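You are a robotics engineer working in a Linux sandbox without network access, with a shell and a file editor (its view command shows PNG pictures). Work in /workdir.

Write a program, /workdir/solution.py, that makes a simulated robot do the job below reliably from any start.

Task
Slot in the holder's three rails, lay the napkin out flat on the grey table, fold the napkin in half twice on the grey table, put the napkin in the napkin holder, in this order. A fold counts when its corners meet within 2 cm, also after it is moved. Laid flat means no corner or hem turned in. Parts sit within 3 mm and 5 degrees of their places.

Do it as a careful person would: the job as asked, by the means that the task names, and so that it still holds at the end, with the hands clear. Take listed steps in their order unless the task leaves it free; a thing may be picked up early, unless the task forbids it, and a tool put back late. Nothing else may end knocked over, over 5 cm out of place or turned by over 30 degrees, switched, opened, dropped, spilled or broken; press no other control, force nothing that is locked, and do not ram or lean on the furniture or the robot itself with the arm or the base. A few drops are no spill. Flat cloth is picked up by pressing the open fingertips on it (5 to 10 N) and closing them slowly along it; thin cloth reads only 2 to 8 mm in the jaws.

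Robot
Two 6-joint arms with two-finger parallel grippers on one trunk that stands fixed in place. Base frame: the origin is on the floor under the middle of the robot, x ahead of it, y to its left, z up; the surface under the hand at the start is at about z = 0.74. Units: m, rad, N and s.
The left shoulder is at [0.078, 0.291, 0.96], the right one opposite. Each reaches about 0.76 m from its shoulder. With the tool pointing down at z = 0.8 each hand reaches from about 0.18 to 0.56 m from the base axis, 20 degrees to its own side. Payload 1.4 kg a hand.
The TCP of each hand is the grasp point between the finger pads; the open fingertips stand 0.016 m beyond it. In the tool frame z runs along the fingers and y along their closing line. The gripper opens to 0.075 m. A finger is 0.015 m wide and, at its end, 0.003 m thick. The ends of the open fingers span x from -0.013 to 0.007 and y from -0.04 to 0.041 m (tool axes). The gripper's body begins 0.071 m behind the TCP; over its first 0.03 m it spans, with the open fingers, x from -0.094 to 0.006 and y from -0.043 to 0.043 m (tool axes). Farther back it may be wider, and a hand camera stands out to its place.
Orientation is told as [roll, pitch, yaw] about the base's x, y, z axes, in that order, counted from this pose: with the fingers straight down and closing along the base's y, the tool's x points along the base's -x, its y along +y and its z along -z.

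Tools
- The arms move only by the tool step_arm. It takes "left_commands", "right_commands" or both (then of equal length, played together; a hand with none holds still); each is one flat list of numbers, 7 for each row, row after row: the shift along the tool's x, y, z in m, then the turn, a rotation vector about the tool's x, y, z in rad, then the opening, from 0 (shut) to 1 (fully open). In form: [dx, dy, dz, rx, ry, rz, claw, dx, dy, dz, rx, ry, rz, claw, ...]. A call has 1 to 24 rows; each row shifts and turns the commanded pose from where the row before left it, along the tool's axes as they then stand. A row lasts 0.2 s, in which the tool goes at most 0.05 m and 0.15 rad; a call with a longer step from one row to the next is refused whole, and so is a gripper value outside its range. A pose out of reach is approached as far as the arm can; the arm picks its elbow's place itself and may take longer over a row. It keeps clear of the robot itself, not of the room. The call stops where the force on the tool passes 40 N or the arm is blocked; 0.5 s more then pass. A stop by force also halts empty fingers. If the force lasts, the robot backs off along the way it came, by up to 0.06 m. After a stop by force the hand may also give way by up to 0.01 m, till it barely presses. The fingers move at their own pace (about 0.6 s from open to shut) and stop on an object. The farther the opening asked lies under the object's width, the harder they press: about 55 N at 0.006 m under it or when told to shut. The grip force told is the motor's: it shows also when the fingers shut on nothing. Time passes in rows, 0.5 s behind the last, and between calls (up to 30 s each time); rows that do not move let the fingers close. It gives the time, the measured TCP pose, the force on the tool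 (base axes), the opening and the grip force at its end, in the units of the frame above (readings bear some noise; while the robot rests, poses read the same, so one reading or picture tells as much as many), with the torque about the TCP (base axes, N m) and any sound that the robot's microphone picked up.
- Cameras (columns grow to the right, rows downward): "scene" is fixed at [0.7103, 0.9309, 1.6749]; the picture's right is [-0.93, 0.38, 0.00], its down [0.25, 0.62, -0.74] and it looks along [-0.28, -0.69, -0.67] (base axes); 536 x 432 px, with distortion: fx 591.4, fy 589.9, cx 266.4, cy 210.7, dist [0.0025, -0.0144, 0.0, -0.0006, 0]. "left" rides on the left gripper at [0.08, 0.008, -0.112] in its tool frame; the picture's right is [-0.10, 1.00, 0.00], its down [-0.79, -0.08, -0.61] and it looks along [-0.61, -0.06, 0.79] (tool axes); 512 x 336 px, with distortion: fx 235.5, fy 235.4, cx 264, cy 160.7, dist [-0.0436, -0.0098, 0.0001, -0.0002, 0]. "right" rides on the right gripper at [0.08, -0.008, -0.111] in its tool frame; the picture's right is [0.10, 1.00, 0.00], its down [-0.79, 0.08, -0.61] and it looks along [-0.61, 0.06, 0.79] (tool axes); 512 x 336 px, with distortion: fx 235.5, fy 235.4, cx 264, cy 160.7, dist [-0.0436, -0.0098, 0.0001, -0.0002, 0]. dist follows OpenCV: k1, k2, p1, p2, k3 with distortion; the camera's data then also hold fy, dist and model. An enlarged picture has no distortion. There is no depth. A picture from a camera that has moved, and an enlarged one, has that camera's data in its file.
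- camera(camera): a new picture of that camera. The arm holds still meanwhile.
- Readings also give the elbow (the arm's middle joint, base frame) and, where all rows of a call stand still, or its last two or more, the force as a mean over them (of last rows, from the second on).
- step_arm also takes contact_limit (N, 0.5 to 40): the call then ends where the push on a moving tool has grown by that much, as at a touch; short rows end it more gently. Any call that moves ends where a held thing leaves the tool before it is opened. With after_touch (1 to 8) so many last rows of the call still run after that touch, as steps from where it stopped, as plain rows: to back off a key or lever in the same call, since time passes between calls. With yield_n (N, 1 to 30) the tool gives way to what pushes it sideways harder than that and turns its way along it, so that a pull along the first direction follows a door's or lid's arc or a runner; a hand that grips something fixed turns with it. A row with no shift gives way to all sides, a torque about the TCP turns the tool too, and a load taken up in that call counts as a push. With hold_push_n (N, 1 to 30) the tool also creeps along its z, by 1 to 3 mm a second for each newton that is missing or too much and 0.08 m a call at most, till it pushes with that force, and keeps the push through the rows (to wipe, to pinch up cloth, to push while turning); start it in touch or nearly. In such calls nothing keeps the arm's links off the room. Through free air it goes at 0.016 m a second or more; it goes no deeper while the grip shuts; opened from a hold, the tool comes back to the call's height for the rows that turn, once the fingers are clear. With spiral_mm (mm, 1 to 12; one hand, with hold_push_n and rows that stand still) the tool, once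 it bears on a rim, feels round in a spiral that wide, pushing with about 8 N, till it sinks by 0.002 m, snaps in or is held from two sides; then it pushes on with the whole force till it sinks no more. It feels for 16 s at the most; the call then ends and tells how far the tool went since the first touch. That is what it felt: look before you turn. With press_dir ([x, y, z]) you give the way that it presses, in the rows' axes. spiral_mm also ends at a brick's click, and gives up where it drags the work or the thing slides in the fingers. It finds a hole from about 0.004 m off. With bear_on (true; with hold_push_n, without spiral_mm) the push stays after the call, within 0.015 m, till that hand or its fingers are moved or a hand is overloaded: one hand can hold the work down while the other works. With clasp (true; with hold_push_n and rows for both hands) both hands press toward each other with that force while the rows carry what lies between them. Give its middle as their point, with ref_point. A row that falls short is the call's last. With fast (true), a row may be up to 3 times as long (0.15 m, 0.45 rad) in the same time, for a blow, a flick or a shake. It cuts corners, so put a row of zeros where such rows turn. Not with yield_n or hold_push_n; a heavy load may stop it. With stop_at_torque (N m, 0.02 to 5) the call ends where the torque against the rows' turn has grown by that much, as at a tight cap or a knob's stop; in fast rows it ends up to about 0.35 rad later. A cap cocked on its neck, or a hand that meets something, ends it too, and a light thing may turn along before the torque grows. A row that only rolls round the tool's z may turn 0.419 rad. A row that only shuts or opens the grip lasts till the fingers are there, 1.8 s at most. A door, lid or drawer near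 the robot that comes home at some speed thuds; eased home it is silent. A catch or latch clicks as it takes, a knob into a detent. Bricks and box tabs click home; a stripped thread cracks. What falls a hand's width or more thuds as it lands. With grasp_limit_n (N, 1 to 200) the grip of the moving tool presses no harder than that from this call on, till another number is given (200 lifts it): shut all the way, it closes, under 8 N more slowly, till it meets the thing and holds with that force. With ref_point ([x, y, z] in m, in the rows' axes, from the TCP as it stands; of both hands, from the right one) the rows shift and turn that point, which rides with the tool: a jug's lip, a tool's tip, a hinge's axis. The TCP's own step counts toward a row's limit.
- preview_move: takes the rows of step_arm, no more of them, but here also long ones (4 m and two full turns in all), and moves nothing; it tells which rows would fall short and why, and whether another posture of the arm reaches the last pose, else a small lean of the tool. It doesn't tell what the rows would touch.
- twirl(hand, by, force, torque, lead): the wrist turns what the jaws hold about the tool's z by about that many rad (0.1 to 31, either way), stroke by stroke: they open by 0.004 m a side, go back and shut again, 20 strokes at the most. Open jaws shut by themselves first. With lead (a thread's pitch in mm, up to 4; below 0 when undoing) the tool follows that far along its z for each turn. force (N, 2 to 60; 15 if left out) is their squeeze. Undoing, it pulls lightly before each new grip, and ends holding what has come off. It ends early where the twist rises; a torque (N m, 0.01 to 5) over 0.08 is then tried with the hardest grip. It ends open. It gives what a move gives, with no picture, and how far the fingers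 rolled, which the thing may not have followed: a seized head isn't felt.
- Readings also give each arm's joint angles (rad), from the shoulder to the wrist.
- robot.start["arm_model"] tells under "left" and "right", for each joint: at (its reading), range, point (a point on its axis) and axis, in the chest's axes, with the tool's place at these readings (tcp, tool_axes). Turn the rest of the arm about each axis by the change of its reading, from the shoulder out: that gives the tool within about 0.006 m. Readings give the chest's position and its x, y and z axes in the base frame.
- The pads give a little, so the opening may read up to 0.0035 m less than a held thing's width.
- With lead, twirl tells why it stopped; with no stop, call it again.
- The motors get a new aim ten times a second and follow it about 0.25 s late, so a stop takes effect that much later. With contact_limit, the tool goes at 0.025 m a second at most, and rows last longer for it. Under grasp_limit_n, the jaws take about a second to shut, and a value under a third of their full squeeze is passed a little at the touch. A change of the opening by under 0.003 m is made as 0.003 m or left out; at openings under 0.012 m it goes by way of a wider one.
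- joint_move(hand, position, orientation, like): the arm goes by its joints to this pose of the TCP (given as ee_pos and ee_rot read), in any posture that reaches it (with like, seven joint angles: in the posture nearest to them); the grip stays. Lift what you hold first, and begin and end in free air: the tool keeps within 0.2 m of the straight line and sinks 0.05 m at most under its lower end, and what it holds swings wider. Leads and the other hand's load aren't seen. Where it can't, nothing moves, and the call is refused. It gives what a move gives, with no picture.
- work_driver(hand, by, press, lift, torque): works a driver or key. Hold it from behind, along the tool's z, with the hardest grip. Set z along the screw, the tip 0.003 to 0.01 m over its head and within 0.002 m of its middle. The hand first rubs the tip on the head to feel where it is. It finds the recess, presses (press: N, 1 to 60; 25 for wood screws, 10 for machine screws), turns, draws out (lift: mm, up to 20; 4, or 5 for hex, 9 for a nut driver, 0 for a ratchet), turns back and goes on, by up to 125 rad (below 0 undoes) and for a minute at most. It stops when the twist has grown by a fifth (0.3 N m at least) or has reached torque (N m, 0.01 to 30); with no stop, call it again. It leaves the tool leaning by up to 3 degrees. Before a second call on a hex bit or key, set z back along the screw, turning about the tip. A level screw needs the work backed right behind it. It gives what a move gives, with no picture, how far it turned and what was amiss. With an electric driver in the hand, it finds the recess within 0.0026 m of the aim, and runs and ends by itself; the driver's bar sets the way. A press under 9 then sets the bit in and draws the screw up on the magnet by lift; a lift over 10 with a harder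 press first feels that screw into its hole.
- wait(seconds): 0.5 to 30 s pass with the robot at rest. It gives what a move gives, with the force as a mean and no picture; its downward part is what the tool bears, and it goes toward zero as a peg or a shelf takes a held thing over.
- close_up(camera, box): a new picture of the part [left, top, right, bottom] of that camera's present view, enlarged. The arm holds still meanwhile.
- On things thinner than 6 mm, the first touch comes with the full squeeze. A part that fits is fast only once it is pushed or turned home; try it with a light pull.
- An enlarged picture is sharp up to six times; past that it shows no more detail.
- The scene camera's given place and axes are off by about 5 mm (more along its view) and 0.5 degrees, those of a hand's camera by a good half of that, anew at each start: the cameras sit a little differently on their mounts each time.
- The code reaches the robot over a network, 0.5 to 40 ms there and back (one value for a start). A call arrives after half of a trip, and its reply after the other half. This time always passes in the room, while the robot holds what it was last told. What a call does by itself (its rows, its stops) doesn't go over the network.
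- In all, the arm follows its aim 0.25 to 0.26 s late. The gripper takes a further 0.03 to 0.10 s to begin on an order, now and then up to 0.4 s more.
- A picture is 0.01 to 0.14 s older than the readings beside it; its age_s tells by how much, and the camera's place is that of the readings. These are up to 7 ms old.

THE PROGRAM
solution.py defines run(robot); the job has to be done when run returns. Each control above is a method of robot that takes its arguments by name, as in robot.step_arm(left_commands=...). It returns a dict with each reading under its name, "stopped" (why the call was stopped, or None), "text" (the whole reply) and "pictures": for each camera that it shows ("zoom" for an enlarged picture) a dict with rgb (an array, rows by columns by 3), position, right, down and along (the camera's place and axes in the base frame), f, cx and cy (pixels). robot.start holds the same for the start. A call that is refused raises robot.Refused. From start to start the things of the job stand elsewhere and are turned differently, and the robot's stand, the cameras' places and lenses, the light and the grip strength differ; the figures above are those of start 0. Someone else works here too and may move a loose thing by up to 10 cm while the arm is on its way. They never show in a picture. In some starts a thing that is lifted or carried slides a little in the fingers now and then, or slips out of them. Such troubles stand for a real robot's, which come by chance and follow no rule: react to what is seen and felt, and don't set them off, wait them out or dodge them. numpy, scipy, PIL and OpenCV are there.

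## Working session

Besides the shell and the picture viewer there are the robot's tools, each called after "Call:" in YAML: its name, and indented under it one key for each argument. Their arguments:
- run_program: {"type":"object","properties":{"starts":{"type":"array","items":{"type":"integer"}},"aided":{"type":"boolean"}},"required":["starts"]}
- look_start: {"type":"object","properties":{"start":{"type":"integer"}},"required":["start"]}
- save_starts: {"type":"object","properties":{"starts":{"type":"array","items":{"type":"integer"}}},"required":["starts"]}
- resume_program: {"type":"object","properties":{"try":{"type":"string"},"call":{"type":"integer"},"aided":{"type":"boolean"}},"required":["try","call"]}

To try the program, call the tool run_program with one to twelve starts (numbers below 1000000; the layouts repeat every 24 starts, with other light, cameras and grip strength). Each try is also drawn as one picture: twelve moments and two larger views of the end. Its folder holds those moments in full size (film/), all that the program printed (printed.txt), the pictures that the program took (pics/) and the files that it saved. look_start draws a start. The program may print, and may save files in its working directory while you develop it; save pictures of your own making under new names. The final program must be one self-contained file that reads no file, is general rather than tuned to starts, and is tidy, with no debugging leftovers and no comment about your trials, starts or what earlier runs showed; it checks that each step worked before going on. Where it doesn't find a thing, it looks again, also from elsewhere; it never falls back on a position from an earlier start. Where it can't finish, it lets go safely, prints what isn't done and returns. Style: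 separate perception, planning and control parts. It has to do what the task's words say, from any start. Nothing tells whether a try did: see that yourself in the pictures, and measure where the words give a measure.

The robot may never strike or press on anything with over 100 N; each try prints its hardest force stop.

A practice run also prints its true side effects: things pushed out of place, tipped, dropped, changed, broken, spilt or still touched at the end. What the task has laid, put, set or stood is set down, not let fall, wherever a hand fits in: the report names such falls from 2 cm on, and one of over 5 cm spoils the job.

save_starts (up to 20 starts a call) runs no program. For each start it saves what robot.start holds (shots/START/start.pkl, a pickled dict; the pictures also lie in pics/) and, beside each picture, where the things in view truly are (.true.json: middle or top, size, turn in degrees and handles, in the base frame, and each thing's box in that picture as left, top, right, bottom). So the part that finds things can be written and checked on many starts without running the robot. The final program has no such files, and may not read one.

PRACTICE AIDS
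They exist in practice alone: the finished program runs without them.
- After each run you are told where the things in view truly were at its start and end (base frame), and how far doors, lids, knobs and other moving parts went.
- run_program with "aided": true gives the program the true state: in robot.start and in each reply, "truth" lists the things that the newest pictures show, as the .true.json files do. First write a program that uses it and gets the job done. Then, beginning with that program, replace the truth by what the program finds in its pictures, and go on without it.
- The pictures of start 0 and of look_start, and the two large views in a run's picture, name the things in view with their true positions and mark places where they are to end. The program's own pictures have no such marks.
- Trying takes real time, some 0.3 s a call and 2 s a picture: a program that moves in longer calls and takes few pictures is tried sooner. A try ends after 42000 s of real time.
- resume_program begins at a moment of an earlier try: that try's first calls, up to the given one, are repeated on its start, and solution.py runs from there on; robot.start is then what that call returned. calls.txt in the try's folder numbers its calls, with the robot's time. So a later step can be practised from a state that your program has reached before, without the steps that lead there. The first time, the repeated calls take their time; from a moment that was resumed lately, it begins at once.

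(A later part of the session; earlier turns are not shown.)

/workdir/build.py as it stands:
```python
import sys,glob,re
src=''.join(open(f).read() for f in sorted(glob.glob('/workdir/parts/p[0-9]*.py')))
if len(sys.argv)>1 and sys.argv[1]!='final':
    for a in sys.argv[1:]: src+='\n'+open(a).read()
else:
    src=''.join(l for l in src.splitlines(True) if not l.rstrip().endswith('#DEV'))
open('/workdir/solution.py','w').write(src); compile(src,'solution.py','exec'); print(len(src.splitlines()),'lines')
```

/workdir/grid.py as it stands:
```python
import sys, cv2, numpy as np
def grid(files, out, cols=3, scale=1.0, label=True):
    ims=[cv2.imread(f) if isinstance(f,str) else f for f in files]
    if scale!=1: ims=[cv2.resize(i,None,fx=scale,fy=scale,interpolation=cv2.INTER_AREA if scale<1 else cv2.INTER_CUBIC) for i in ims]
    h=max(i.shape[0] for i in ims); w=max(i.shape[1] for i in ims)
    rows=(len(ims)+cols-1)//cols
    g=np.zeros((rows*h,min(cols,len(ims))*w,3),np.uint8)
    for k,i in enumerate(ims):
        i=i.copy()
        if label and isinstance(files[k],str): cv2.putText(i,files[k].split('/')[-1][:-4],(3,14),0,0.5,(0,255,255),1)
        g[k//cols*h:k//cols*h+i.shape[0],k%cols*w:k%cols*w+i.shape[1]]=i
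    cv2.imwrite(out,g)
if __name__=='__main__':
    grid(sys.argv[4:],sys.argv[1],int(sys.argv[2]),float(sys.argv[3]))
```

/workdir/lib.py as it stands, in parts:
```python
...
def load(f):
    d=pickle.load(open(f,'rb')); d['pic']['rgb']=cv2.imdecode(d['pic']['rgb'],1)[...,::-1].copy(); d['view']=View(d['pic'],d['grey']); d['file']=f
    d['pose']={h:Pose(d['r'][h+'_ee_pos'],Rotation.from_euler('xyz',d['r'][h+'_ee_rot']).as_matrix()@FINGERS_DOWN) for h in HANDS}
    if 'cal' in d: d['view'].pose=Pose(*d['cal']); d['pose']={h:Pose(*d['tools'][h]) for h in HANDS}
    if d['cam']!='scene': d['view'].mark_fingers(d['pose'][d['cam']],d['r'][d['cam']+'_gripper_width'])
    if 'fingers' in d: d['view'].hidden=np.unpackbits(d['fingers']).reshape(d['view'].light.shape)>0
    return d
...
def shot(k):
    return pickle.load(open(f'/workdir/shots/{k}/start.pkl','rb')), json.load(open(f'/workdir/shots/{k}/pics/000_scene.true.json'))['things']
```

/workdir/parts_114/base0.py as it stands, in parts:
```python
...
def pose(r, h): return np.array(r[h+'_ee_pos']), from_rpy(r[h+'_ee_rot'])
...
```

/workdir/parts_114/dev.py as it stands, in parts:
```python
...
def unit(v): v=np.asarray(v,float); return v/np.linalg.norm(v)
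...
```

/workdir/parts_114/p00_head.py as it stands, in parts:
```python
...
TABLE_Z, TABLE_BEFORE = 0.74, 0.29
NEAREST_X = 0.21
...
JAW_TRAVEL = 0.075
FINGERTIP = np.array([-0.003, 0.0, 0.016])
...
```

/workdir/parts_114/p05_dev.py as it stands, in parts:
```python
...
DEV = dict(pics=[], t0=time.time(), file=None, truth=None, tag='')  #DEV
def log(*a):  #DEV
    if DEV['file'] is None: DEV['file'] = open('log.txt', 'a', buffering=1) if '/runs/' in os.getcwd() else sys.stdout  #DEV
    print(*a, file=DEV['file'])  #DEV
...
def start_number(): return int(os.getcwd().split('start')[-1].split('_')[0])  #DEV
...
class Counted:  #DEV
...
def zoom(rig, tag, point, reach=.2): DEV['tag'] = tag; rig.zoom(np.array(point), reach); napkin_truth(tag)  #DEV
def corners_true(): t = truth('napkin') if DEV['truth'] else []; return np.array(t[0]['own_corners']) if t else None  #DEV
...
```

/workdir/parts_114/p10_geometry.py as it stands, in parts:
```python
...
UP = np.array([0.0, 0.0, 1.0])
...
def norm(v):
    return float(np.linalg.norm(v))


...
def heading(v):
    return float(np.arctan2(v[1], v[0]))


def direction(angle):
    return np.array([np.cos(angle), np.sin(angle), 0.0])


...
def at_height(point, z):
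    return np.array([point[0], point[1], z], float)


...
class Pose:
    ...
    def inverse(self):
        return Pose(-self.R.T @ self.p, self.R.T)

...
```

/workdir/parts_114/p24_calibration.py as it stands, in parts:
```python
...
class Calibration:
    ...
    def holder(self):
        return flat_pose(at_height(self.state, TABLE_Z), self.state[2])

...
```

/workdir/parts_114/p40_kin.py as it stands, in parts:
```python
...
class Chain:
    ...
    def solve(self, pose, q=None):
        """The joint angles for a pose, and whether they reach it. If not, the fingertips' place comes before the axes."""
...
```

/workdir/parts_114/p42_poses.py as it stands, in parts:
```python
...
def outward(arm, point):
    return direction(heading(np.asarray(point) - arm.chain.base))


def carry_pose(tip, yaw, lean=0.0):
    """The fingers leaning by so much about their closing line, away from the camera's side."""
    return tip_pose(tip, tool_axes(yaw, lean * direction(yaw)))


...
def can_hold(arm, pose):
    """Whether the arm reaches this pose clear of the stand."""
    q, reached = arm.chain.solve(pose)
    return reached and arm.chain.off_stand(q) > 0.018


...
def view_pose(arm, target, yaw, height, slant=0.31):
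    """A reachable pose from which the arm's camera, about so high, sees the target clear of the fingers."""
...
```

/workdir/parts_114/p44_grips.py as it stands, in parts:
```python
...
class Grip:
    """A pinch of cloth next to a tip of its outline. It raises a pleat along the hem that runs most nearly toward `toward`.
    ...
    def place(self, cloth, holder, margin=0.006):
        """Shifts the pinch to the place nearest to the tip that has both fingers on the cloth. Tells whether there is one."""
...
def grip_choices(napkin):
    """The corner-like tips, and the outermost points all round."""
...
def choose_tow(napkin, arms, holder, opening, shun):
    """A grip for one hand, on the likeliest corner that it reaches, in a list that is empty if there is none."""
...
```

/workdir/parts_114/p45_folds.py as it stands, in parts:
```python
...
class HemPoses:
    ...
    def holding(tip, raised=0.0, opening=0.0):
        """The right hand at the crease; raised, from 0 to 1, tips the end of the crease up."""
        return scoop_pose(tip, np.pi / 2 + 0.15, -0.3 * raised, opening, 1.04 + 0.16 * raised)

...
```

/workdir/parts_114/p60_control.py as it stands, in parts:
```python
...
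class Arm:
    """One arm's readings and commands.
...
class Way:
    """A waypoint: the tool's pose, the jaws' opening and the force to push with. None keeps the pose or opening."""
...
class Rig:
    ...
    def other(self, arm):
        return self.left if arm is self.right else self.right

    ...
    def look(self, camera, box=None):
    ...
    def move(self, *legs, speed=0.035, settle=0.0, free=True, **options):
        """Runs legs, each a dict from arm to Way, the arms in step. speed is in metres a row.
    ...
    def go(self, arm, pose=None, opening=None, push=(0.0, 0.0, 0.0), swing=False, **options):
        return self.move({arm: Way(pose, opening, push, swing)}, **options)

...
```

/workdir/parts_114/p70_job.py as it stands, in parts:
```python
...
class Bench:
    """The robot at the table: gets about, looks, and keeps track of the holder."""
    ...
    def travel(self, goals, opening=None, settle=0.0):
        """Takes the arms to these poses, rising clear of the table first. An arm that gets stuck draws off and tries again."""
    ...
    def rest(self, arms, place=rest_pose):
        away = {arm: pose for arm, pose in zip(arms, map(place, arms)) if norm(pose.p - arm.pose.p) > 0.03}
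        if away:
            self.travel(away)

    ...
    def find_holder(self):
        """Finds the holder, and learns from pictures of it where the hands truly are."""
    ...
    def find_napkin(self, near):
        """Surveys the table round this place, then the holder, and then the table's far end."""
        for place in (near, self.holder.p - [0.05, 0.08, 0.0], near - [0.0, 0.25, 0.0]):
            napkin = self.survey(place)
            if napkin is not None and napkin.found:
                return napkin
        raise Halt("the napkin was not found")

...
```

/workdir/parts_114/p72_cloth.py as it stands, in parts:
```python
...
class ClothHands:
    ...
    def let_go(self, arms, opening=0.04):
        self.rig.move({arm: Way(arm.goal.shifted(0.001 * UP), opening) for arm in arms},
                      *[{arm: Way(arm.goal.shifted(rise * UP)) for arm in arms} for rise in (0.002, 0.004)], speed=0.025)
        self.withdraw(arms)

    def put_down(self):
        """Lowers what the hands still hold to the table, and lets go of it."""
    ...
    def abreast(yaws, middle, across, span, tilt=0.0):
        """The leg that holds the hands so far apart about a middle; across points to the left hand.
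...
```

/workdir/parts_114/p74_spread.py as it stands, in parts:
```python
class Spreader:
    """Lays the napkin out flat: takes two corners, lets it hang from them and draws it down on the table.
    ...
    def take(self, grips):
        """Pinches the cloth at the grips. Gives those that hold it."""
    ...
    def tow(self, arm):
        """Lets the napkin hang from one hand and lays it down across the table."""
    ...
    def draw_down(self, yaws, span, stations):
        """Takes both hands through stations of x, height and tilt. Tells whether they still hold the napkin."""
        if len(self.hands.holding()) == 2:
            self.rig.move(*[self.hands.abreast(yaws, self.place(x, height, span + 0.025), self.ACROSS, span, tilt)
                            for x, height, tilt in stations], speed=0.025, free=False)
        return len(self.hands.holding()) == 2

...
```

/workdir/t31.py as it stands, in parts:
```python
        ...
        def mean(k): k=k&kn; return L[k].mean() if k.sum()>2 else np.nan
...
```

View /workdir/view/b.png

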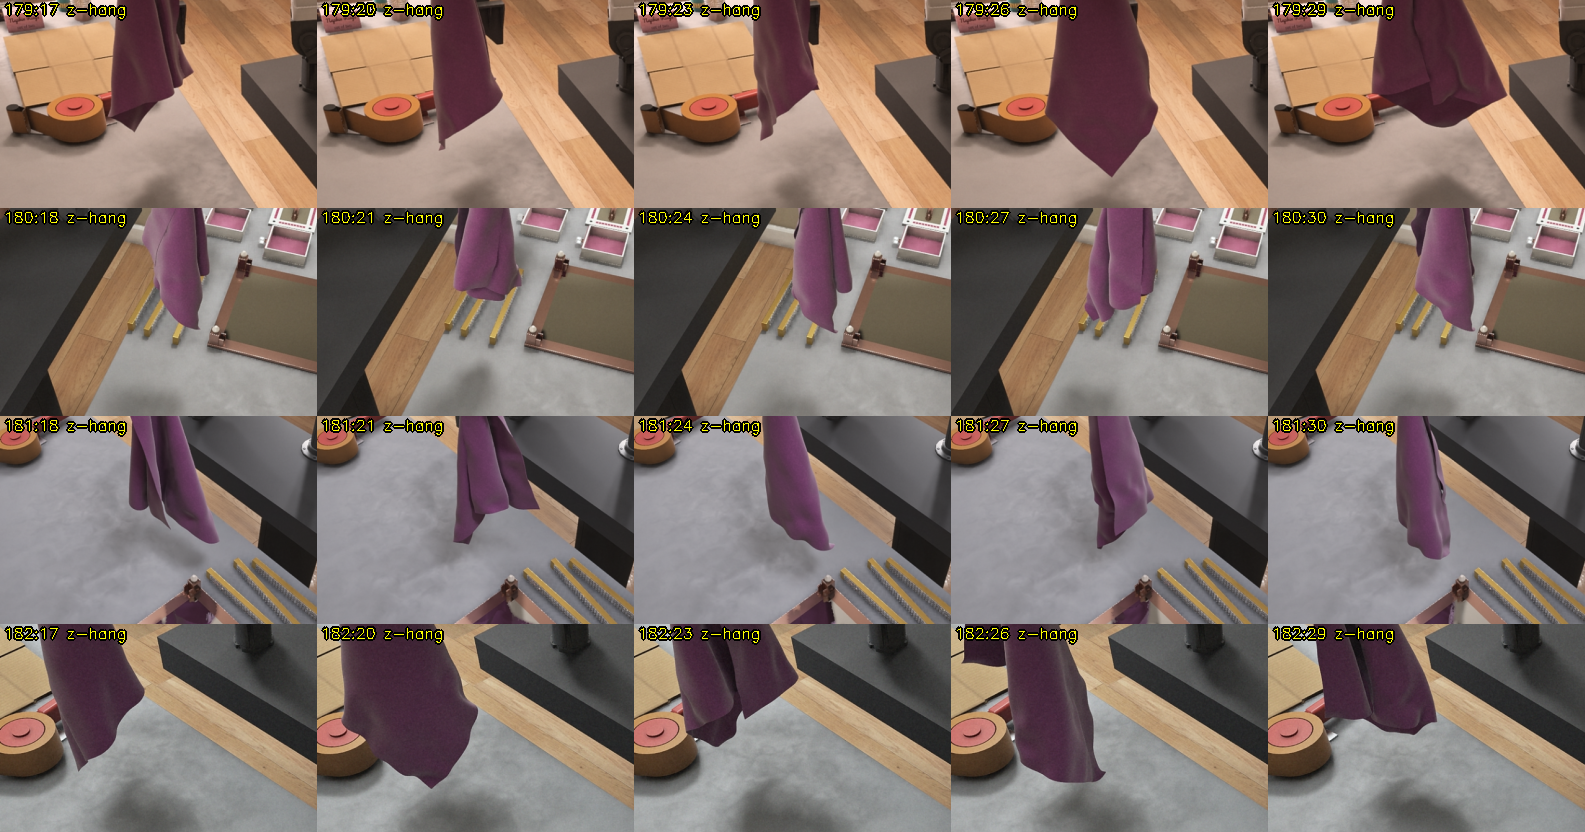

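View /workdir/view/a.png

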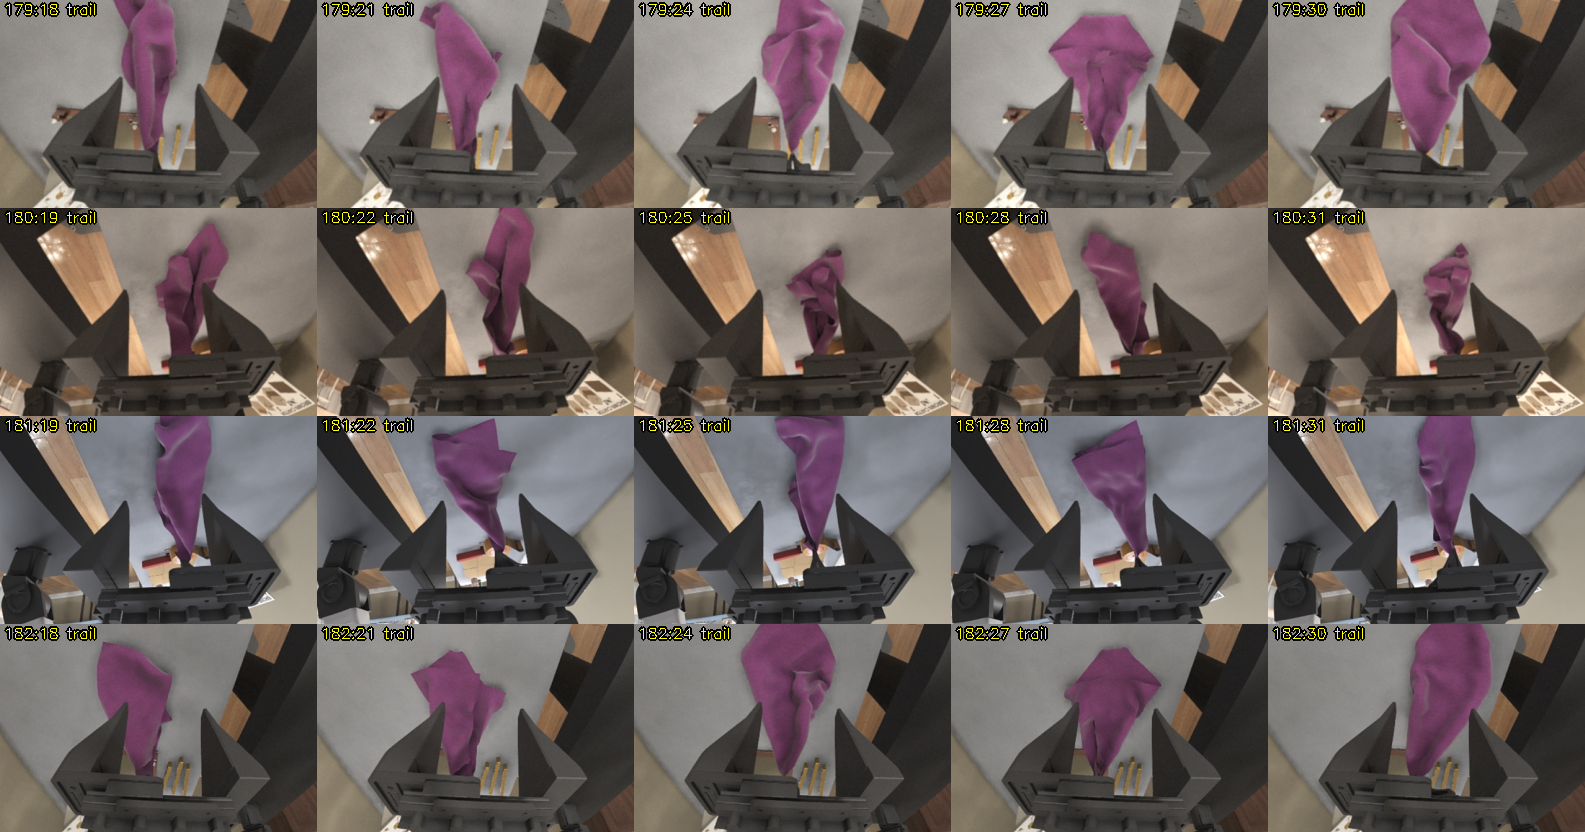

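```bash
cd /workdir; cat ds.py rv.py; ls runs | awk -F_ '{print $1}' | uniq -c | tail -22 | tr '\n' ' '; du -sh runs; df -h . | tail -1; for r in 104 111 112 114; do echo $r $(cat runs/${r}_*/log.txt | grep -c "^AREA"); done
```

```text
# python ds.py runglobs out.pkl : survey states with tips, features and truth
from lib import *
import re
out=[]
def extra(n,c):
    s=min(n.sights,key=lambda s:ndimage.map_coordinates(np.minimum(s.distance,9),TABLE_CHART.index(c.point[None]).T,order=0)[0])
    i=np.round(TABLE_CHART.index(c.point)).astype(int); sl=tuple(slice(max(0,k-40),k+41) for k in i)
    return dict(light=s.light[sl].astype(np.float16),cloth=np.packbits(s.cloth[sl]),known=np.packbits(s.known[sl]),shape=s.light[sl].shape,at=i-[q.start for q in sl])
for run in sorted(sum([glob.glob('runs/'+g) for g in sys.argv[1].split(',')],[])):
    pics=[]; rnd=0; prev=None
    for l in open(run+'/log.txt'):
        m=re.match(r'  pic (\d+) (\w+) survey(\d+)',l)
        if m: pics.append(int(m[1]))
        if l.startswith('HANG') and prev: prev['span']=float(l.split()[2])
        if l.startswith(('TOW','TAKE')) and prev: prev['act']=l.split()[0]
        if l.startswith('GRIPS') and pics:
            D=[load(f'{run}/rec/{p:03d}.pkl') for p in pics]; pics=[]
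            T=[t for d in D for t in (d['truth'] or []) if t['name']=='napkin']
            if not T: continue
            oc=np.array(T[-1]['own_corners']); H=pickle.load(open(run+'/ck_rails.pkl','rb'))['state'][:3]
            n=Napkin([Sight(d['view']) for d in D],TABLE_CHART.points(TABLE_Z)[...,1]>H[1]+BASE_HALF)
            if not n.found: continue
            ch=grip_choices(n)
            st=dict(run=run[5:],rnd=rnd,oc=oc,open=T[-1]['lies_open'],H=H,mask=np.packbits(n.mask),area=n.area,centre=n.centre,line=l.strip(),before=prev and {k:prev.get(k) for k in ('span','act','line')},
                tips=[dict(point=c.point,inward=c.inward,hems=c.hems,flaw=c.flaw,flaws=getattr(c,'flaws',None),**extra(n,c)) for c in ch+[c for c in n.corners if c.flaw>=3.5]],nch=len(ch))
            out.append(st); prev=st; rnd+=1
pickle.dump(out,open(sys.argv[2],'wb')); print(len(out))
# rounds viewer: plan of the napkin before each grip (true corners, grips) and the hang picture
from lib import *
import re,ast
ims=[]
for run in sum([sorted(glob.glob('runs/'+g)) for g in sys.argv[1].split(',')],[]):
    L=open(run+'/log.txt').read().split('\n'); sur=[]; cur=None; items=[]
    for l in L:
        m=re.match(r'  pic (\d+) (\w+) (\S+)',l)
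        if m and m[3].startswith('survey'):
            if m[3]!=cur: sur=[]; cur=m[3]
            sur.append(int(m[1]))
        elif m and m[3]=='z-check': cur=None
        elif l.startswith('GRIPS'): items.append([list(sur),l,None])
        elif m and m[3]=='z-hang' and items: items[-1][2]=int(m[1])
    for sur,l,h in items[eval('slice(%s)'%sys.argv[2])]:
        ds=[load(f'{run}/rec/{n:03d}.pkl') for n in sur[:2]]; T=[t for t in ds[0]['truth'] or [] if t['name']=='napkin'] or [t for t in ds[1]['truth'] if t['name']=='napkin']
        c=np.array(T[0]['own_corners']); mid=np.array(T[0]['centre']); ch=Chart(mid-.235,mid+.235,.002)
        P=[np.dstack([ch.draw(d['view'],d['view'].rgb[...,k],TABLE_Z+.005) for k in (2,1,0)]) for d in ds]; H=[ch.draw(d['view'],~d['view'].hidden,TABLE_Z+.005)>.5 for d in ds]
        k=int(H[1][60:-60,40:-40].sum()>H[0][60:-60,40:-40].sum()); im=np.where(H[k][...,None],P[k],P[1-k]); im=np.clip(im*150/np.median(im),0,255).astype(np.uint8)
        for i,p in enumerate(c): q=tuple(int(v) for v in ch.index(p)[::-1]); cv2.circle(im,q,2,(0,255,255),-1); cv2.putText(im,str(i),q,0,.4,(0,255,255))
        for g in ast.literal_eval(l[6:l.rindex(']')+1]): cv2.circle(im,tuple(int(v) for v in ch.index(g[0])[::-1]),7,(0,255,0),1)
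        text(im,run[-3:]+' '+l.split()[-1].replace('toward','T'))
        hg=np.zeros_like(im) if h is None else cv2.resize(big(load(f'{run}/rec/{h:03d}.pkl')['view']),im.shape[1::-1],interpolation=cv2.INTER_AREA)
        ims.append(np.vstack([im,hg]))
grid(ims,'view/a.png',8)
      1 094       1 095       1 096       1 097       1 098       1 099       1 100       1 101       6 102       6 103      10 104       1 105       1 106       1 107       1 108       1 109       1 110      12 111      12 112       5 113      12 114       4 115 17G	runs
/dev/vda        252G   19G   63G  24% /
104 264
111 140
112 110
114 276
```

```bash
cd /workdir && (python ds.py '111_*,112_*' ds2.pkl & python ds.py '114_*' ds3.pkl; wait) && cat > t81.py <<'E'
from lib import *
S=pickle.load(open('ds2.pkl','rb'))+pickle.load(open('ds3.pkl','rb'))
for name,sel in (('first',lambda s:s['rnd']==0),('heap<.4',lambda s:s['rnd']>0 and s['open']<.4),('.4-.62',lambda s:s['rnd']>0 and .4<=s['open']<.62),('>.62',lambda s:s['rnd']>0 and s['open']>=.62)):
    G=[s for s in S if sel(s)]; print(name,len(G))
    for tol,fl in ((.015,2.6),(.025,9),(.05,9)):
        ne=[];adj=[];far=[]
        for s in G:
            ex={}
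            for t in s['tips']:
                d=np.linalg.norm((s['oc']-t['point'])[:,:2],axis=1)
                if d.min()<tol and t['flaw']<fl and np.sort(d)[1]>.04: ex[d.argmin()]=t
            P=[norm(ex[i]['point']-ex[(i+1)%4]['point']) for i in ex if (i+1)%4 in ex]
            ne.append(len(ex)); adj.append(bool(P)); far.append(any(p>.15 for p in P))
        print('  tol',tol,'exposed',np.bincount(ne,minlength=5),'adj %.2f far %.2f'%(np.mean(adj),np.mean(far)))
    T=[(t['flaw'],np.linalg.norm((s['oc']-t['point'])[:,:2],axis=1).min()) for s in G for t in s['tips']]; T=np.array(T)
    print('  P(true|flaw)',[(lo,int(m.sum()),round(float((T[m,1]<.02).mean()),2)) for lo,hi in ((0,1),(1,1.5),(1.5,2),(2,2.6),(2.6,3.5),(3.5,4.49),(4.49,4.51),(4.51,99)) for m in [(T[:,0]>=lo)&(T[:,0]<hi)] if m.any()])
E
python t81.py
```

```text
133
156
first 33
  tol 0.015 exposed [ 5 12 16  0  0] adj 0.42 far 0.39
  tol 0.025 exposed [ 0  4 13 16  0] adj 0.73 far 0.70
  tol 0.05 exposed [ 0  0  3 16 14] adj 1.00 far 0.94
  P(true|flaw) [(0, 31, 0.81), (1, 25, 0.64), (1.5, 35, 0.09), (2, 42, 0.07), (2.6, 87, 0.07), (3.5, 86, 0.09), (4.49, 122, 0.08), (4.51, 127, 0.13)]
heap<.4 158
  tol 0.015 exposed [87 53 15  3  0] adj 0.09 far 0.06
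  tol 0.025 exposed [26 41 45 34 12] adj 0.46 far 0.36
  tol 0.05 exposed [16 10 27 53 52] adj 0.75 far 0.67
  P(true|flaw) [(0, 60, 0.23), (1, 159, 0.3), (1.5, 135, 0.34), (2, 203, 0.23), (2.6, 346, 0.16), (3.5, 394, 0.1), (4.49, 562, 0.11), (4.51, 689, 0.1)]
.4-.62 61
  tol 0.015 exposed [20 29 10  2  0] adj 0.13 far 0.13
  tol 0.025 exposed [ 2 11 24 19  5] adj 0.67 far 0.62
  tol 0.05 exposed [ 0  6 12 28 15] adj 0.85 far 0.82
  P(true|flaw) [(0, 26, 0.65), (1, 48, 0.46), (1.5, 33, 0.42), (2, 55, 0.33), (2.6, 83, 0.25), (3.5, 121, 0.14), (4.49, 235, 0.13), (4.51, 146, 0.11)]
>.62 37
  tol 0.015 exposed [ 1  7 16  7  6] adj 0.78 far 0.78
  tol 0.025 exposed [ 0  3  3 16 15] adj 0.92 far 0.92
  tol 0.05 exposed [ 0  0  0 18 19] adj 1.00 far 1.00
  P(true|flaw) [(0, 71, 0.52), (1, 76, 0.46), (1.5, 35, 0.29), (2, 37, 0.32), (2.6, 64, 0.12), (3.5, 65, 0.09), (4.49, 117, 0.05), (4.51, 128, 0.04)]
```

```bash
cd /workdir && sed -n 7,130p parts/p20* | grep -v '^$' | sed -n '1,30p;55,100p' && cat > t80.py <<'E'
from lib import *
s,_=shot(1000); L,R=Arm('left',s),Arm('right',s)
for h in (0.45,0.55,0.6,0.65):
    tip=np.array([0.45,-.15,TABLE_Z+h]); out=outward(R,tip)
    print(h,[round(l,1) for l in np.arange(0,2.3,.1) if can_hold(R,carry_pose(tip,heading(out),l))])
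for h in (.13,.17):
  for back in (0.15,0.1,0,-.08):
    for dpsi in (-.45,0,.45):
        c=np.array([0.45,-.15,TABLE_Z+h]); psi=heading(outward(L,c))+dpsi
        ls=[round(float(l),1) for l in np.arange(0,2.3,.1) if can_hold(L,carry_pose(c-back*direction(psi),psi,l))]
        print(h,back,dpsi,ls[:1],ls[-1:],len(ls),end=' | ')
    print()
E
python t80.py
```

```text
class View:
    """A picture with its camera model. grey is the table's colour in that camera."""
    def __init__(self, picture, grey=None):
        self.rgb = picture["rgb"]
        axes = np.array([picture["right"], picture["down"], picture["along"]], float).T
        self.pose = Pose(picture["position"], Rotation.from_matrix(axes).as_matrix())
        self.focal = np.array([picture["f"], picture.get("fy", picture["f"])], float)
        self.centre = np.array([picture["cx"], picture["cy"]], float)
        self.dist = np.array(picture.get("dist", np.zeros(5)), float)
        self.size = np.array(self.rgb.shape[1::-1])
        level = max(np.percentile(self.rgb[..., 1], 75), 1.0) if grey is None else np.exp(grey[2])
        logs = np.log(cv2.GaussianBlur(self.rgb.astype(np.float32), (0, 0), 0.6 if level > 80 else 0.9) + np.float32(0.05 * level))
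        red, blue = logs[..., 0] - logs[..., 1], logs[..., 2] - logs[..., 1]
        self.light = logs[..., 1]
        self.grey = self.table_colour(red, blue) if grey is None else grey
        self.red, self.blue = red - np.float32(self.grey[0]), blue - np.float32(self.grey[1])
        self.light = self.light - np.float32(self.grey[2])
        self.hidden = np.zeros(self.light.shape, bool)
    def mark_fingers(self, tool, width):
        """Marks what the gripper that carries the camera hides."""
        parts = [[[0.018, y, z] for y in np.linspace(-0.052, 0.052, 5) for z in (-0.067, -0.1)]]
        parts += [[[x, side * (width / 2 + y), z] for x, y, z in FINGER_SHAPE] for side in (-1, 1)]
        self.mark_hulls(tool, [parts[0], parts[1] + parts[2]] if width < 0.02 else parts, 0.022)
    def mark_hulls(self, frame, parts, margin):
        """Marks what the hulls of these sets of points in a frame hide, and margin rad round them."""
        mask = np.zeros(self.light.shape, np.uint8)
        for part in parts:
            points = frame @ part
            points = points[self.faces(points, 0.3)]
            if len(points) > 2:
        return np.median(colours[near[near.sum(axis=1).argmax()]], axis=0)
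    def placed(self, pose):
        """The same picture, taken to be seen from another camera pose."""
        other = copy.copy(self)
        other.pose = pose
        return other
    def faces(self, points, cosine):
        """Which points lie within a cone round the camera's axis."""
        return (points - self.pose.p) @ self.pose.R[:, 2] > cosine * np.linalg.norm(points - self.pose.p, axis=-1)
    def project(self, points):
        local = (np.asarray(points, float) - self.pose.p) @ self.pose.R
        x, y = (local[..., i] / np.maximum(local[..., 2], 1e-4) for i in (0, 1))
        k1, k2, p1, p2 = self.dist[:4]
        r2 = np.minimum(x * x + y * y, 2.2)
        scale = 1 + k1 * r2 + k2 * r2 * r2
        bent = np.stack([x * scale + 2 * p1 * x * y + p2 * (r2 + 2 * x * x),
                         y * scale + 2 * p2 * x * y + p1 * (r2 + 2 * y * y)], axis=-1)
        return np.clip(bent * self.focal + self.centre, -1e4, 1e4)
    def rays(self, pixels):
        bent = (np.asarray(pixels, float) - self.centre) / self.focal
        straight = bent
        for _ in range(6):
            r2 = (straight ** 2).sum(axis=-1, keepdims=True)
            straight = bent / (1 + self.dist[0] * r2 + self.dist[1] * r2 * r2)
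        return np.concatenate([straight, np.ones_like(straight[..., :1])], axis=-1) @ self.pose.R.T
    def on_level(self, pixels, z):
        rays = self.rays(pixels)
        return self.pose.p + rays * ((z - self.pose.p[2]) / np.minimum(rays[..., 2:], -1e-3))
    def shows(self, pixels, margin=1):
        return ((pixels >= margin) & (pixels <= self.size - 1 - margin)).all(axis=-1)
    def sample(self, image, pixels):
        """Values of an image of this view at the pixels; 0 outside."""
        pixels = np.asarray(pixels, np.float32)
        grid = pixels if pixels.ndim == 3 else pixels.reshape(-1, 1, 2)
        values = cv2.remap(image.astype(np.float32, copy=False), grid, None, cv2.INTER_LINEAR)
        return values.reshape(pixels.shape[:-1])
    @property
    def purple(self):
        return np.minimum(self.red, self.blue * 1.3)
    @property
    def gold(self):
        return np.maximum(-self.blue - 0.5 * np.maximum(self.red, 0), 0) * (self.red > -0.08)
    @property
    def brass(self):
        """High on a rail's top, whether that shows gold or glares white."""
        return self.gold + self.light
0.45 [np.float64(0.8), np.float64(0.9), np.float64(1.0), np.float64(1.1), np.float64(1.2), np.float64(1.3), np.float64(1.4), np.float64(1.5), np.float64(1.6), np.float64(1.7), np.float64(1.8), np.float64(1.9), np.float64(2.0), np.float64(2.1)]
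0.55 [np.float64(1.2), np.float64(1.3), np.float64(1.4), np.float64(1.5), np.float64(1.6), np.float64(1.7), np.float64(1.8), np.float64(1.9), np.float64(2.0), np.float64(2.1), np.float64(2.2)]
0.6 [np.float64(1.4), np.float64(1.5), np.float64(1.6), np.float64(1.7), np.float64(1.8), np.float64(1.9), np.float64(2.0), np.float64(2.1), np.float64(2.2)]
0.65 [np.float64(1.5), np.float64(1.6), np.float64(1.7), np.float64(1.8), np.float64(1.9), np.float64(2.0), np.float64(2.1), np.float64(2.2)]
0.13 0.15 -0.45 [0.0] [1.5] 16 | 0.13 0.15 0 [0.0] [1.4] 15 | 0.13 0.15 0.45 [0.0] [0.9] 10 | 
0.13 0.1 -0.45 [0.2] [1.5] 14 | 0.13 0.1 0 [0.2] [1.5] 14 | 0.13 0.1 0.45 [0.2] [1.5] 14 | 
0.13 0 -0.45 [0.6] [1.7] 12 | 0.13 0 0 [0.5] [1.6] 12 | 0.13 0 0.45 [0.6] [1.7] 12 | 
0.13 -0.08 -0.45 [0.9] [1.8] 10 | 0.13 -0.08 0 [0.9] [1.8] 10 | 0.13 -0.08 0.45 [0.9] [1.8] 10 | 
0.17 0.15 -0.45 [0.1] [1.5] 15 | 0.17 0.15 0 [0.1] [1.5] 15 | 0.17 0.15 0.45 [0.1] [1.1] 11 | 
0.17 0.1 -0.45 [0.3] [1.6] 14 | 0.17 0.1 0 [0.2] [1.5] 14 | 0.17 0.1 0.45 [0.3] [1.6] 14 | 
0.17 0 -0.45 [0.6] [1.7] 12 | 0.17 0 0 [0.6] [1.7] 12 | 0.17 0 0.45 [0.6] [1.7] 12 | 
0.17 -0.08 -0.45 [0.9] [1.9] 11 | 0.17 -0.08 0 [0.9] [1.9] 11 | 0.17 -0.08 0.45 [0.9] [1.9] 11 | 
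```

```bash
cd /workdir && cat > exp.py <<'E'
def dangle_pose(arm,tip):
    poses=[carry_pose(tip,heading(outward(arm,tip)),lean) for lean in np.arange(0,1.9,.1)]
    return next((p for p,n in zip(poses[1:],poses) if can_hold(arm,n)),poses[-1])
def hanging_end(view,line,bite=.025):
    parts=ndimage.label(ndimage.binary_opening(view.purple>.14,np.ones((3,3)))&~view.hidden)[0]
    rows,columns=np.nonzero(parts)
    rays=view.rays(np.c_[columns,rows]); level=unit(at_height(line-view.pose.p,0))
    points=view.pose.p+rays*((line-view.pose.p)@level/np.maximum(rays@level,1e-3))[:,None]
    near=(np.linalg.norm((points-line)[:,:2],axis=1)<.17)&(points[:,2]>TABLE_Z+.03)
    counts=np.bincount(parts[rows,columns][near],minlength=1)
    if counts.max()<200: return None
    points=points[near&(parts[rows,columns]==counts.argmax())]
    tip=points[points[:,2].argmin()]
    ring=points[np.abs(np.linalg.norm(points-tip,axis=1)-bite)<.004]
    return ring.mean(axis=0) if len(ring) else tip
def crossing(eyes,points):
    across=[np.eye(3)-np.outer(unit(p-e),unit(p-e)) for e,p in zip(eyes,points)]
    return np.linalg.solve(sum(across)+1e-3*np.eye(3),sum(a@p for a,p in zip(across,points))+1e-3*points[-1])
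def rel(p): return ((corners_true()-p)*1000).round().astype(int).tolist()
def catch(b,arm):
    rig=b.rig; giver=rig.other(arm); spot=np.array([.45,-.15,TABLE_Z+.18]); way=heading(outward(arm,spot)); top=spot+.40*UP
    def at(p,turn,back,lean=1.3): return carry_pose(p-back*direction(way+turn),way+turn,lean)
    b.travel({giver:dangle_pose(giver,top)}); b.travel({arm:at(spot,-.45,.16)},JAW_TRAVEL)
    DEV['tag']='low0'; end=hanging_end(rig.look(arm.name),top); log('EXP end0',end,'corners',rel(giver.tip))
    if end is None: return False
    top=top+(spot[2]-end[2])*UP; rig.go(giver,dangle_pose(giver,top),speed=.02)
    eyes,ends=[],[]; aim=spot
    for turn in (-.45,.3):
        rig.go(arm,at(spot,turn,.14)); DEV['tag']='low1'; v=rig.look(arm.name); e=hanging_end(v,top)
        if e is None: return False
        eyes.append(v.pose.p); ends.append(e)
    aim=crossing(eyes,ends); log('EXP aim',aim,min(rel(aim),key=norm))
    rig.go(arm,at(aim,0,.06,1.45),speed=.025,settle=.004); DEV['tag']='low2'; e=hanging_end(rig.look(arm.name),aim)
    if e is not None and norm(e-aim)<.04: aim=e
    log('EXP aim',aim,min(rel(aim),key=norm))
    rig.move({arm:Way(at(aim,0,-.018,1.45))},speed=.015); DEV['tag']='low3'; rig.look(arm.name)
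    rig.move({arm:Way(at(aim,0,-.019,1.45),0.)},{arm:Way()},speed=.009,free=False); DEV['tag']='low4'; rig.look(arm.name)
    log('EXP caught',arm.width,min(((arm.pose.inverse()@corners_true()-FINGERTIP)*1000).round().tolist(),key=norm))
    return arm.width>.0006
def triangle(b,S):
    rig=b.rig; H=S.hands; last=max(b.holder.p[0]-TABLE_BEFORE+.035,NEAREST_X); first=last+.365
    yaws={a:-a.side*np.pi/2 for a in b.arms}; span=norm(rig.left.tip-rig.right.tip)-.04; top=S.place(first-.08,S.HANG,span+.025)
    rig.move(H.abreast(yaws,top,S.ACROSS,span,.5),speed=.025,free=False)
    zoom(rig,'z-tri',top-.12*UP,.22); log('EXP tri span',round(span,3),rel(top))
    st=[(first,.28,.8),(first-.12,.21,.6),(first-.2,.16,.3),(last+.08,.08,-.1),(last,.012,-.5)]
    if not S.draw_down(yaws,span,st): return False
    H.let_go([rig.right]); log('EXP laid',rel(rig.left.tip))
    b.travel({rig.right:view_pose(rig.right,at_height(top,TABLE_Z)+[last+.16-top[0],0,0],np.pi/2,.33,.4)},JAW_TRAVEL)
    DEV['tag']='apex'; rig.look('right'); zoom(rig,'z-apex',[last+.12,top[1],TABLE_Z],.22)
    return True
@guarded
def run(robot):
    robot=Counted(robot); DEV['limit']=700; DEV['truth']=robot.start.get('truth')
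    b=Bench(robot); b.find_holder(); S=Spreader(b); rig=b.rig; H=S.hands; rng=np.random.default_rng(start_number())
    for k in range(4):
        napkin=b.find_napkin(S.middle); ch=grip_choices(napkin)
        grips=choose_tow(napkin,[rig.right],b.holder,Grip.NARROW,[(c.point,rng.uniform(0,6)) for c in ch])
        b.rest([rig.left])
        if not S.take(grips): continue
        if catch(b,rig.left) and triangle(b,S): H.let_go([rig.left]); continue
        for arm in H.holding(): S.tow(arm)
    H.put_down()
E
python build.py expc.py exp.py
```

```text
3081 lines
```

Call:
run_program:
  starts: [179,180,181,182]
  aided: true

```text
start 179: the program ran to its end; ended at 323 s after 212 calls; force stops 0; side effects: none; picture: runs/116_start179/film.png
truly, at the start (base frame, m): rhinestone rail middle [0.286, 0.272, 0.752], turned -87.0 degrees; rhinestone rail middle [0.337, 0.311, 0.752], turned -88.0 degrees; rhinestone rail middle [0.38, 0.295, 0.752], turned -88.0 degrees; napkin middle [0.44, -0.113, 0.756], its own corners [[0.479, -0.082, 0.741], [0.528, -0.141, 0.742], [0.477, -0.198, 0.742], [0.338, -0.049, 0.741]], 27% lying open; grey table top [0.595, -0.02, 0.74], turned -90.0 degrees; napkin holder top [0.54, 0.255, 0.748], turned -90.0 degrees; napkin holder middle [0.54, 0.255, 0.766], turned -90.0 degrees; little drawer middle [0.344, 0.505, 0.755], turned -90.0 degrees
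truly, at the end (base frame, m): rhinestone rail middle [0.286, 0.272, 0.752], turned -87.0 degrees; rhinestone rail middle [0.337, 0.311, 0.752], turned -88.0 degrees; rhinestone rail middle [0.38, 0.295, 0.752], turned -88.0 degrees; napkin middle [0.436, -0.246, 0.751], its own corners [[0.353, -0.143, 0.745], [0.493, -0.076, 0.744], [0.405, -0.352, 0.757], [0.471, -0.287, 0.742]], 32% lying open; grey table top [0.595, -0.02, 0.74], turned -90.0 degrees; napkin holder top [0.54, 0.255, 0.748], turned -90.0 degrees; red tape gun middle [0.449, -0.526, 0.769], turned 10.0 degrees; little drawer middle [0.344, 0.505, 0.755], turned -90.0 degrees; little drawer middle [0.499, 0.465, 0.755], turned -90.0 degrees; chest top middle [0.505, 0.608, 0.755], turned -90.0 degrees; napkin holder middle [0.54, 0.255, 0.766], turned -90.0 degrees; brown carton left wall middle [0.445, -0.715, 0.748], turned to 2.0 degrees (shut 90.0, open 0.0); brown carton left bottom flap middle [0.358, -0.715, 0.748], turned to 0.0 degrees (shut 90.0, open 0.0); brown carton left top flap middle [0.533, -0.715, 0.748], turned to 0.0 degrees (shut 90.0, open 0.0); brown carton front top flap middle [0.537, -0.74, 0.742], turned to 0.0 degrees (shut 90.0, open 0.0)
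truly, parts that move: brown carton left bottom flap turns from 90 (shut) to 0 (open) degrees: 0 at the start, 0 to 0 on the way, 0 at the end; brown carton left wall turns from 90 (shut) to 0 (open) degrees: 2 at the start, 2 to 2 on the way, 2 at the end; brown carton left top flap turns from 90 (shut) to 0 (open) degrees: 0 at the start, 0 to 0 on the way, 0 at the end; brown carton front bottom flap turns from 90 (shut) to 0 (open) degrees: 0 at the start, 0 to 0 on the way, 0 at the end; brown carton front top flap turns from 90 (shut) to 0 (open) degrees: 0 at the start, 0 to 0 on the way, 0 at the end

start 180: the program ran to its end; ended at 295 s after 200 calls; force stops 1, the hardest at 41 N; side effects: napkin is still touched; picture: runs/116_start180/film.png
truly, at the start (base frame, m): rhinestone rail middle [0.295, 0.217, 0.752], turned -94.0 degrees; rhinestone rail middle [0.351, 0.216, 0.752], turned -90.0 degrees; rhinestone rail middle [0.256, 0.222, 0.752], turned 88.0 degrees; napkin middle [0.469, -0.187, 0.756], its own corners [[0.496, -0.141, 0.741], [0.572, -0.163, 0.755], [0.533, -0.271, 0.741], [0.351, -0.172, 0.741]], 31% lying open; grey table top [0.595, -0.02, 0.74], turned -90.0 degrees; napkin holder top [0.54, 0.255, 0.748], turned -90.0 degrees; napkin holder middle [0.54, 0.255, 0.766], turned -90.0 degrees; little drawer middle [0.344, 0.505, 0.755], turned -90.0 degrees; little drawer middle [0.499, 0.465, 0.755], turned -90.0 degrees; little drawer middle [0.344, 0.63, 0.755], turned -90.0 degrees
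truly, at the end (base frame, m): rhinestone rail middle [0.256, 0.222, 0.752], turned 88.0 degrees; napkin middle [0.332, -0.17, 0.744], its own corners [[0.294, 0.028, 0.762], [0.444, -0.19, 0.747], [0.354, -0.298, 0.743], [0.49, -0.157, 0.754]], 49% lying open; grey table top [0.595, -0.02, 0.74], turned -90.0 degrees; napkin holder top [0.54, 0.255, 0.748], turned -90.0 degrees; napkin holder middle [0.54, 0.255, 0.766], turned -90.0 degrees; red tape gun middle [0.449, -0.526, 0.769], turned 10.0 degrees
truly, parts that move: brown carton left bottom flap turns from 90 (shut) to 0 (open) degrees: 0 at the start, 0 to 0 on the way, 0 at the end; brown carton front bottom flap turns from 90 (shut) to 0 (open) degrees: 0 at the start, 0 to 0 on the way, 0 at the end; brown carton left wall turns from 90 (shut) to 0 (open) degrees: 2 at the start, 2 to 2 on the way, 2 at the end; brown carton left top flap turns from 90 (shut) to 0 (open) degrees: 0 at the start, 0 to 0 on the way, 0 at the end

start 181: the program ran to its end; ended at 281 s after 178 calls; force stops 0; side effects: napkin is still touched; picture: runs/116_start181/film.png
truly, at the start (base frame, m): rhinestone rail middle [0.239, 0.177, 0.752], turned -90.0 degrees; rhinestone rail middle [0.28, 0.152, 0.752], turned -97.0 degrees; rhinestone rail middle [0.328, 0.134, 0.752], turned -90.0 degrees; napkin middle [0.487, -0.246, 0.756], its own corners [[0.535, -0.216, 0.741], [0.566, -0.258, 0.759], [0.491, -0.382, 0.741], [0.373, -0.174, 0.741]], 33% lying open; grey table top [0.545, -0.12, 0.74], turned -90.0 degrees; napkin holder top [0.49, 0.155, 0.748], turned -90.0 degrees; napkin holder middle [0.49, 0.155, 0.766], turned -90.0 degrees; little drawer middle [0.449, 0.365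, 0.755], turned -90.0 degrees; little drawer middle [0.294, 0.405, 0.755], turned -90.0 degrees
truly, at the end (base frame, m): rhinestone rail middle [0.239, 0.177, 0.752], turned -90.0 degrees; rhinestone rail middle [0.28, 0.152, 0.752], turned -97.0 degrees; rhinestone rail middle [0.328, 0.134, 0.752], turned -90.0 degrees; napkin middle [0.416, 0.461, 0.814], its own corners [[0.431, 0.601, 0.744], [0.321, 0.381, 0.908], [0.34, 0.469, 0.78], [0.53, 0.411, 0.742]], 29% lying open; grey table top [0.545, -0.12, 0.74], turned -90.0 degrees; napkin holder top [0.49, 0.155, 0.748], turned -90.0 degrees; little drawer middle [0.294, 0.405, 0.755], turned -90.0 degrees; little drawer middle [0.449, 0.365, 0.755], turned -90.0 degrees; red tape gun middle [0.399, -0.626, 0.769], turned 10.0 degrees; chest base middle [0.445, 0.68, 0.812], turned -90.0 degrees; napkin holder middle [0.49, 0.155, 0.766], turned -90.0 degrees; chest leaflet middle [0.693, 0.53, 0.873], turned -90.0 degrees
truly, parts that move: brown carton left bottom flap turns from 90 (shut) to 0 (open) degrees: 0 at the start, 0 to 0 on the way, 0 at the end; brown carton left wall turns from 90 (shut) to 0 (open) degrees: 2 at the start, 2 to 2 on the way, 2 at the end; brown carton left top flap turns from 90 (shut) to 0 (open) degrees: 0 at the start, 0 to 0 on the way, 0 at the end

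start 182: the program ran to its end; ended at 279 s after 176 calls; force stops 0; side effects: none; picture: runs/116_start182/film.png
truly, at the start (base frame, m): rhinestone rail middle [0.247, 0.337, 0.752], turned -85.0 degrees; rhinestone rail middle [0.286, 0.304, 0.752], turned -91.0 degrees; rhinestone rail middle [0.329, 0.334, 0.752], turned -96.0 degrees; napkin middle [0.494, -0.053, 0.756], its own corners [[0.527, -0.009, 0.741], [0.588, -0.065, 0.741], [0.495, -0.142, 0.743], [0.367, -0.024, 0.741]], 32% lying open; grey table top [0.545, 0.03, 0.74], turned -90.0 degrees; napkin holder top [0.49, 0.305, 0.748], turned -90.0 degrees; napkin holder middle [0.49, 0.305, 0.766], turned -90.0 degrees; little drawer middle [0.449, 0.515, 0.755], turned -90.0 degrees; little drawer middle [0.294, 0.555, 0.755], turned -90.0 degrees
truly, at the end (base frame, m): rhinestone rail middle [0.247, 0.337, 0.752], turned -85.0 degrees; rhinestone rail middle [0.286, 0.304, 0.752], turned -91.0 degrees; rhinestone rail middle [0.329, 0.334, 0.752], turned -96.0 degrees; napkin middle [0.405, -0.265, 0.756], its own corners [[0.41, -0.164, 0.741], [0.376, -0.223, 0.741], [0.356, -0.228, 0.752], [0.493, -0.185, 0.741]], 22% lying open; grey table top [0.545, 0.03, 0.74], turned -90.0 degrees; napkin holder top [0.49, 0.305, 0.748], turned -90.0 degrees; red tape gun middle [0.399, -0.476, 0.769], turned 10.0 degrees; little drawer middle [0.294, 0.555, 0.755], turned -90.0 degrees; little drawer middle [0.449, 0.515, 0.755], turned -90.0 degrees; napkin holder middle [0.49, 0.305, 0.766], turned -90.0 degrees; brown carton left wall middle [0.395, -0.665, 0.748], turned to 2.0 degrees (shut 90.0, open 0.0); brown carton left top flap middle [0.483, -0.665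, 0.748], turned to 0.0 degrees (shut 90.0, open 0.0); brown carton left bottom flap middle [0.308, -0.665, 0.748], turned to 0.0 degrees (shut 90.0, open 0.0); brown carton middle [0.395, -0.69, 0.742], turned -90.0 degrees; brown carton front top flap middle [0.487, -0.69, 0.742], turned to 0.0 degrees (shut 90.0, open 0.0); brown carton front bottom flap middle [0.304, -0.69, 0.742], turned to 0.0 degrees (shut 90.0, open 0.0)
truly, parts that move: brown carton left bottom flap turns from 90 (shut) to 0 (open) degrees: 0 at the start, 0 to 0 on the way, 0 at the end; brown carton left wall turns from 90 (shut) to 0 (open) degrees: 2 at the start, 2 to 2 on the way, 2 at the end; brown carton front bottom flap turns from 90 (shut) to 0 (open) degrees: 0 at the start, 0 to 0 on the way, 0 at the end; brown carton left top flap turns from 90 (shut) to 0 (open) degrees: 0 at the start, 0 to 0 on the way, 0 at the end; brown carton front top flap turns from 90 (shut) to 0 (open) degrees: 0 at the start, 0 to 0 on the way, 0 at the end
```

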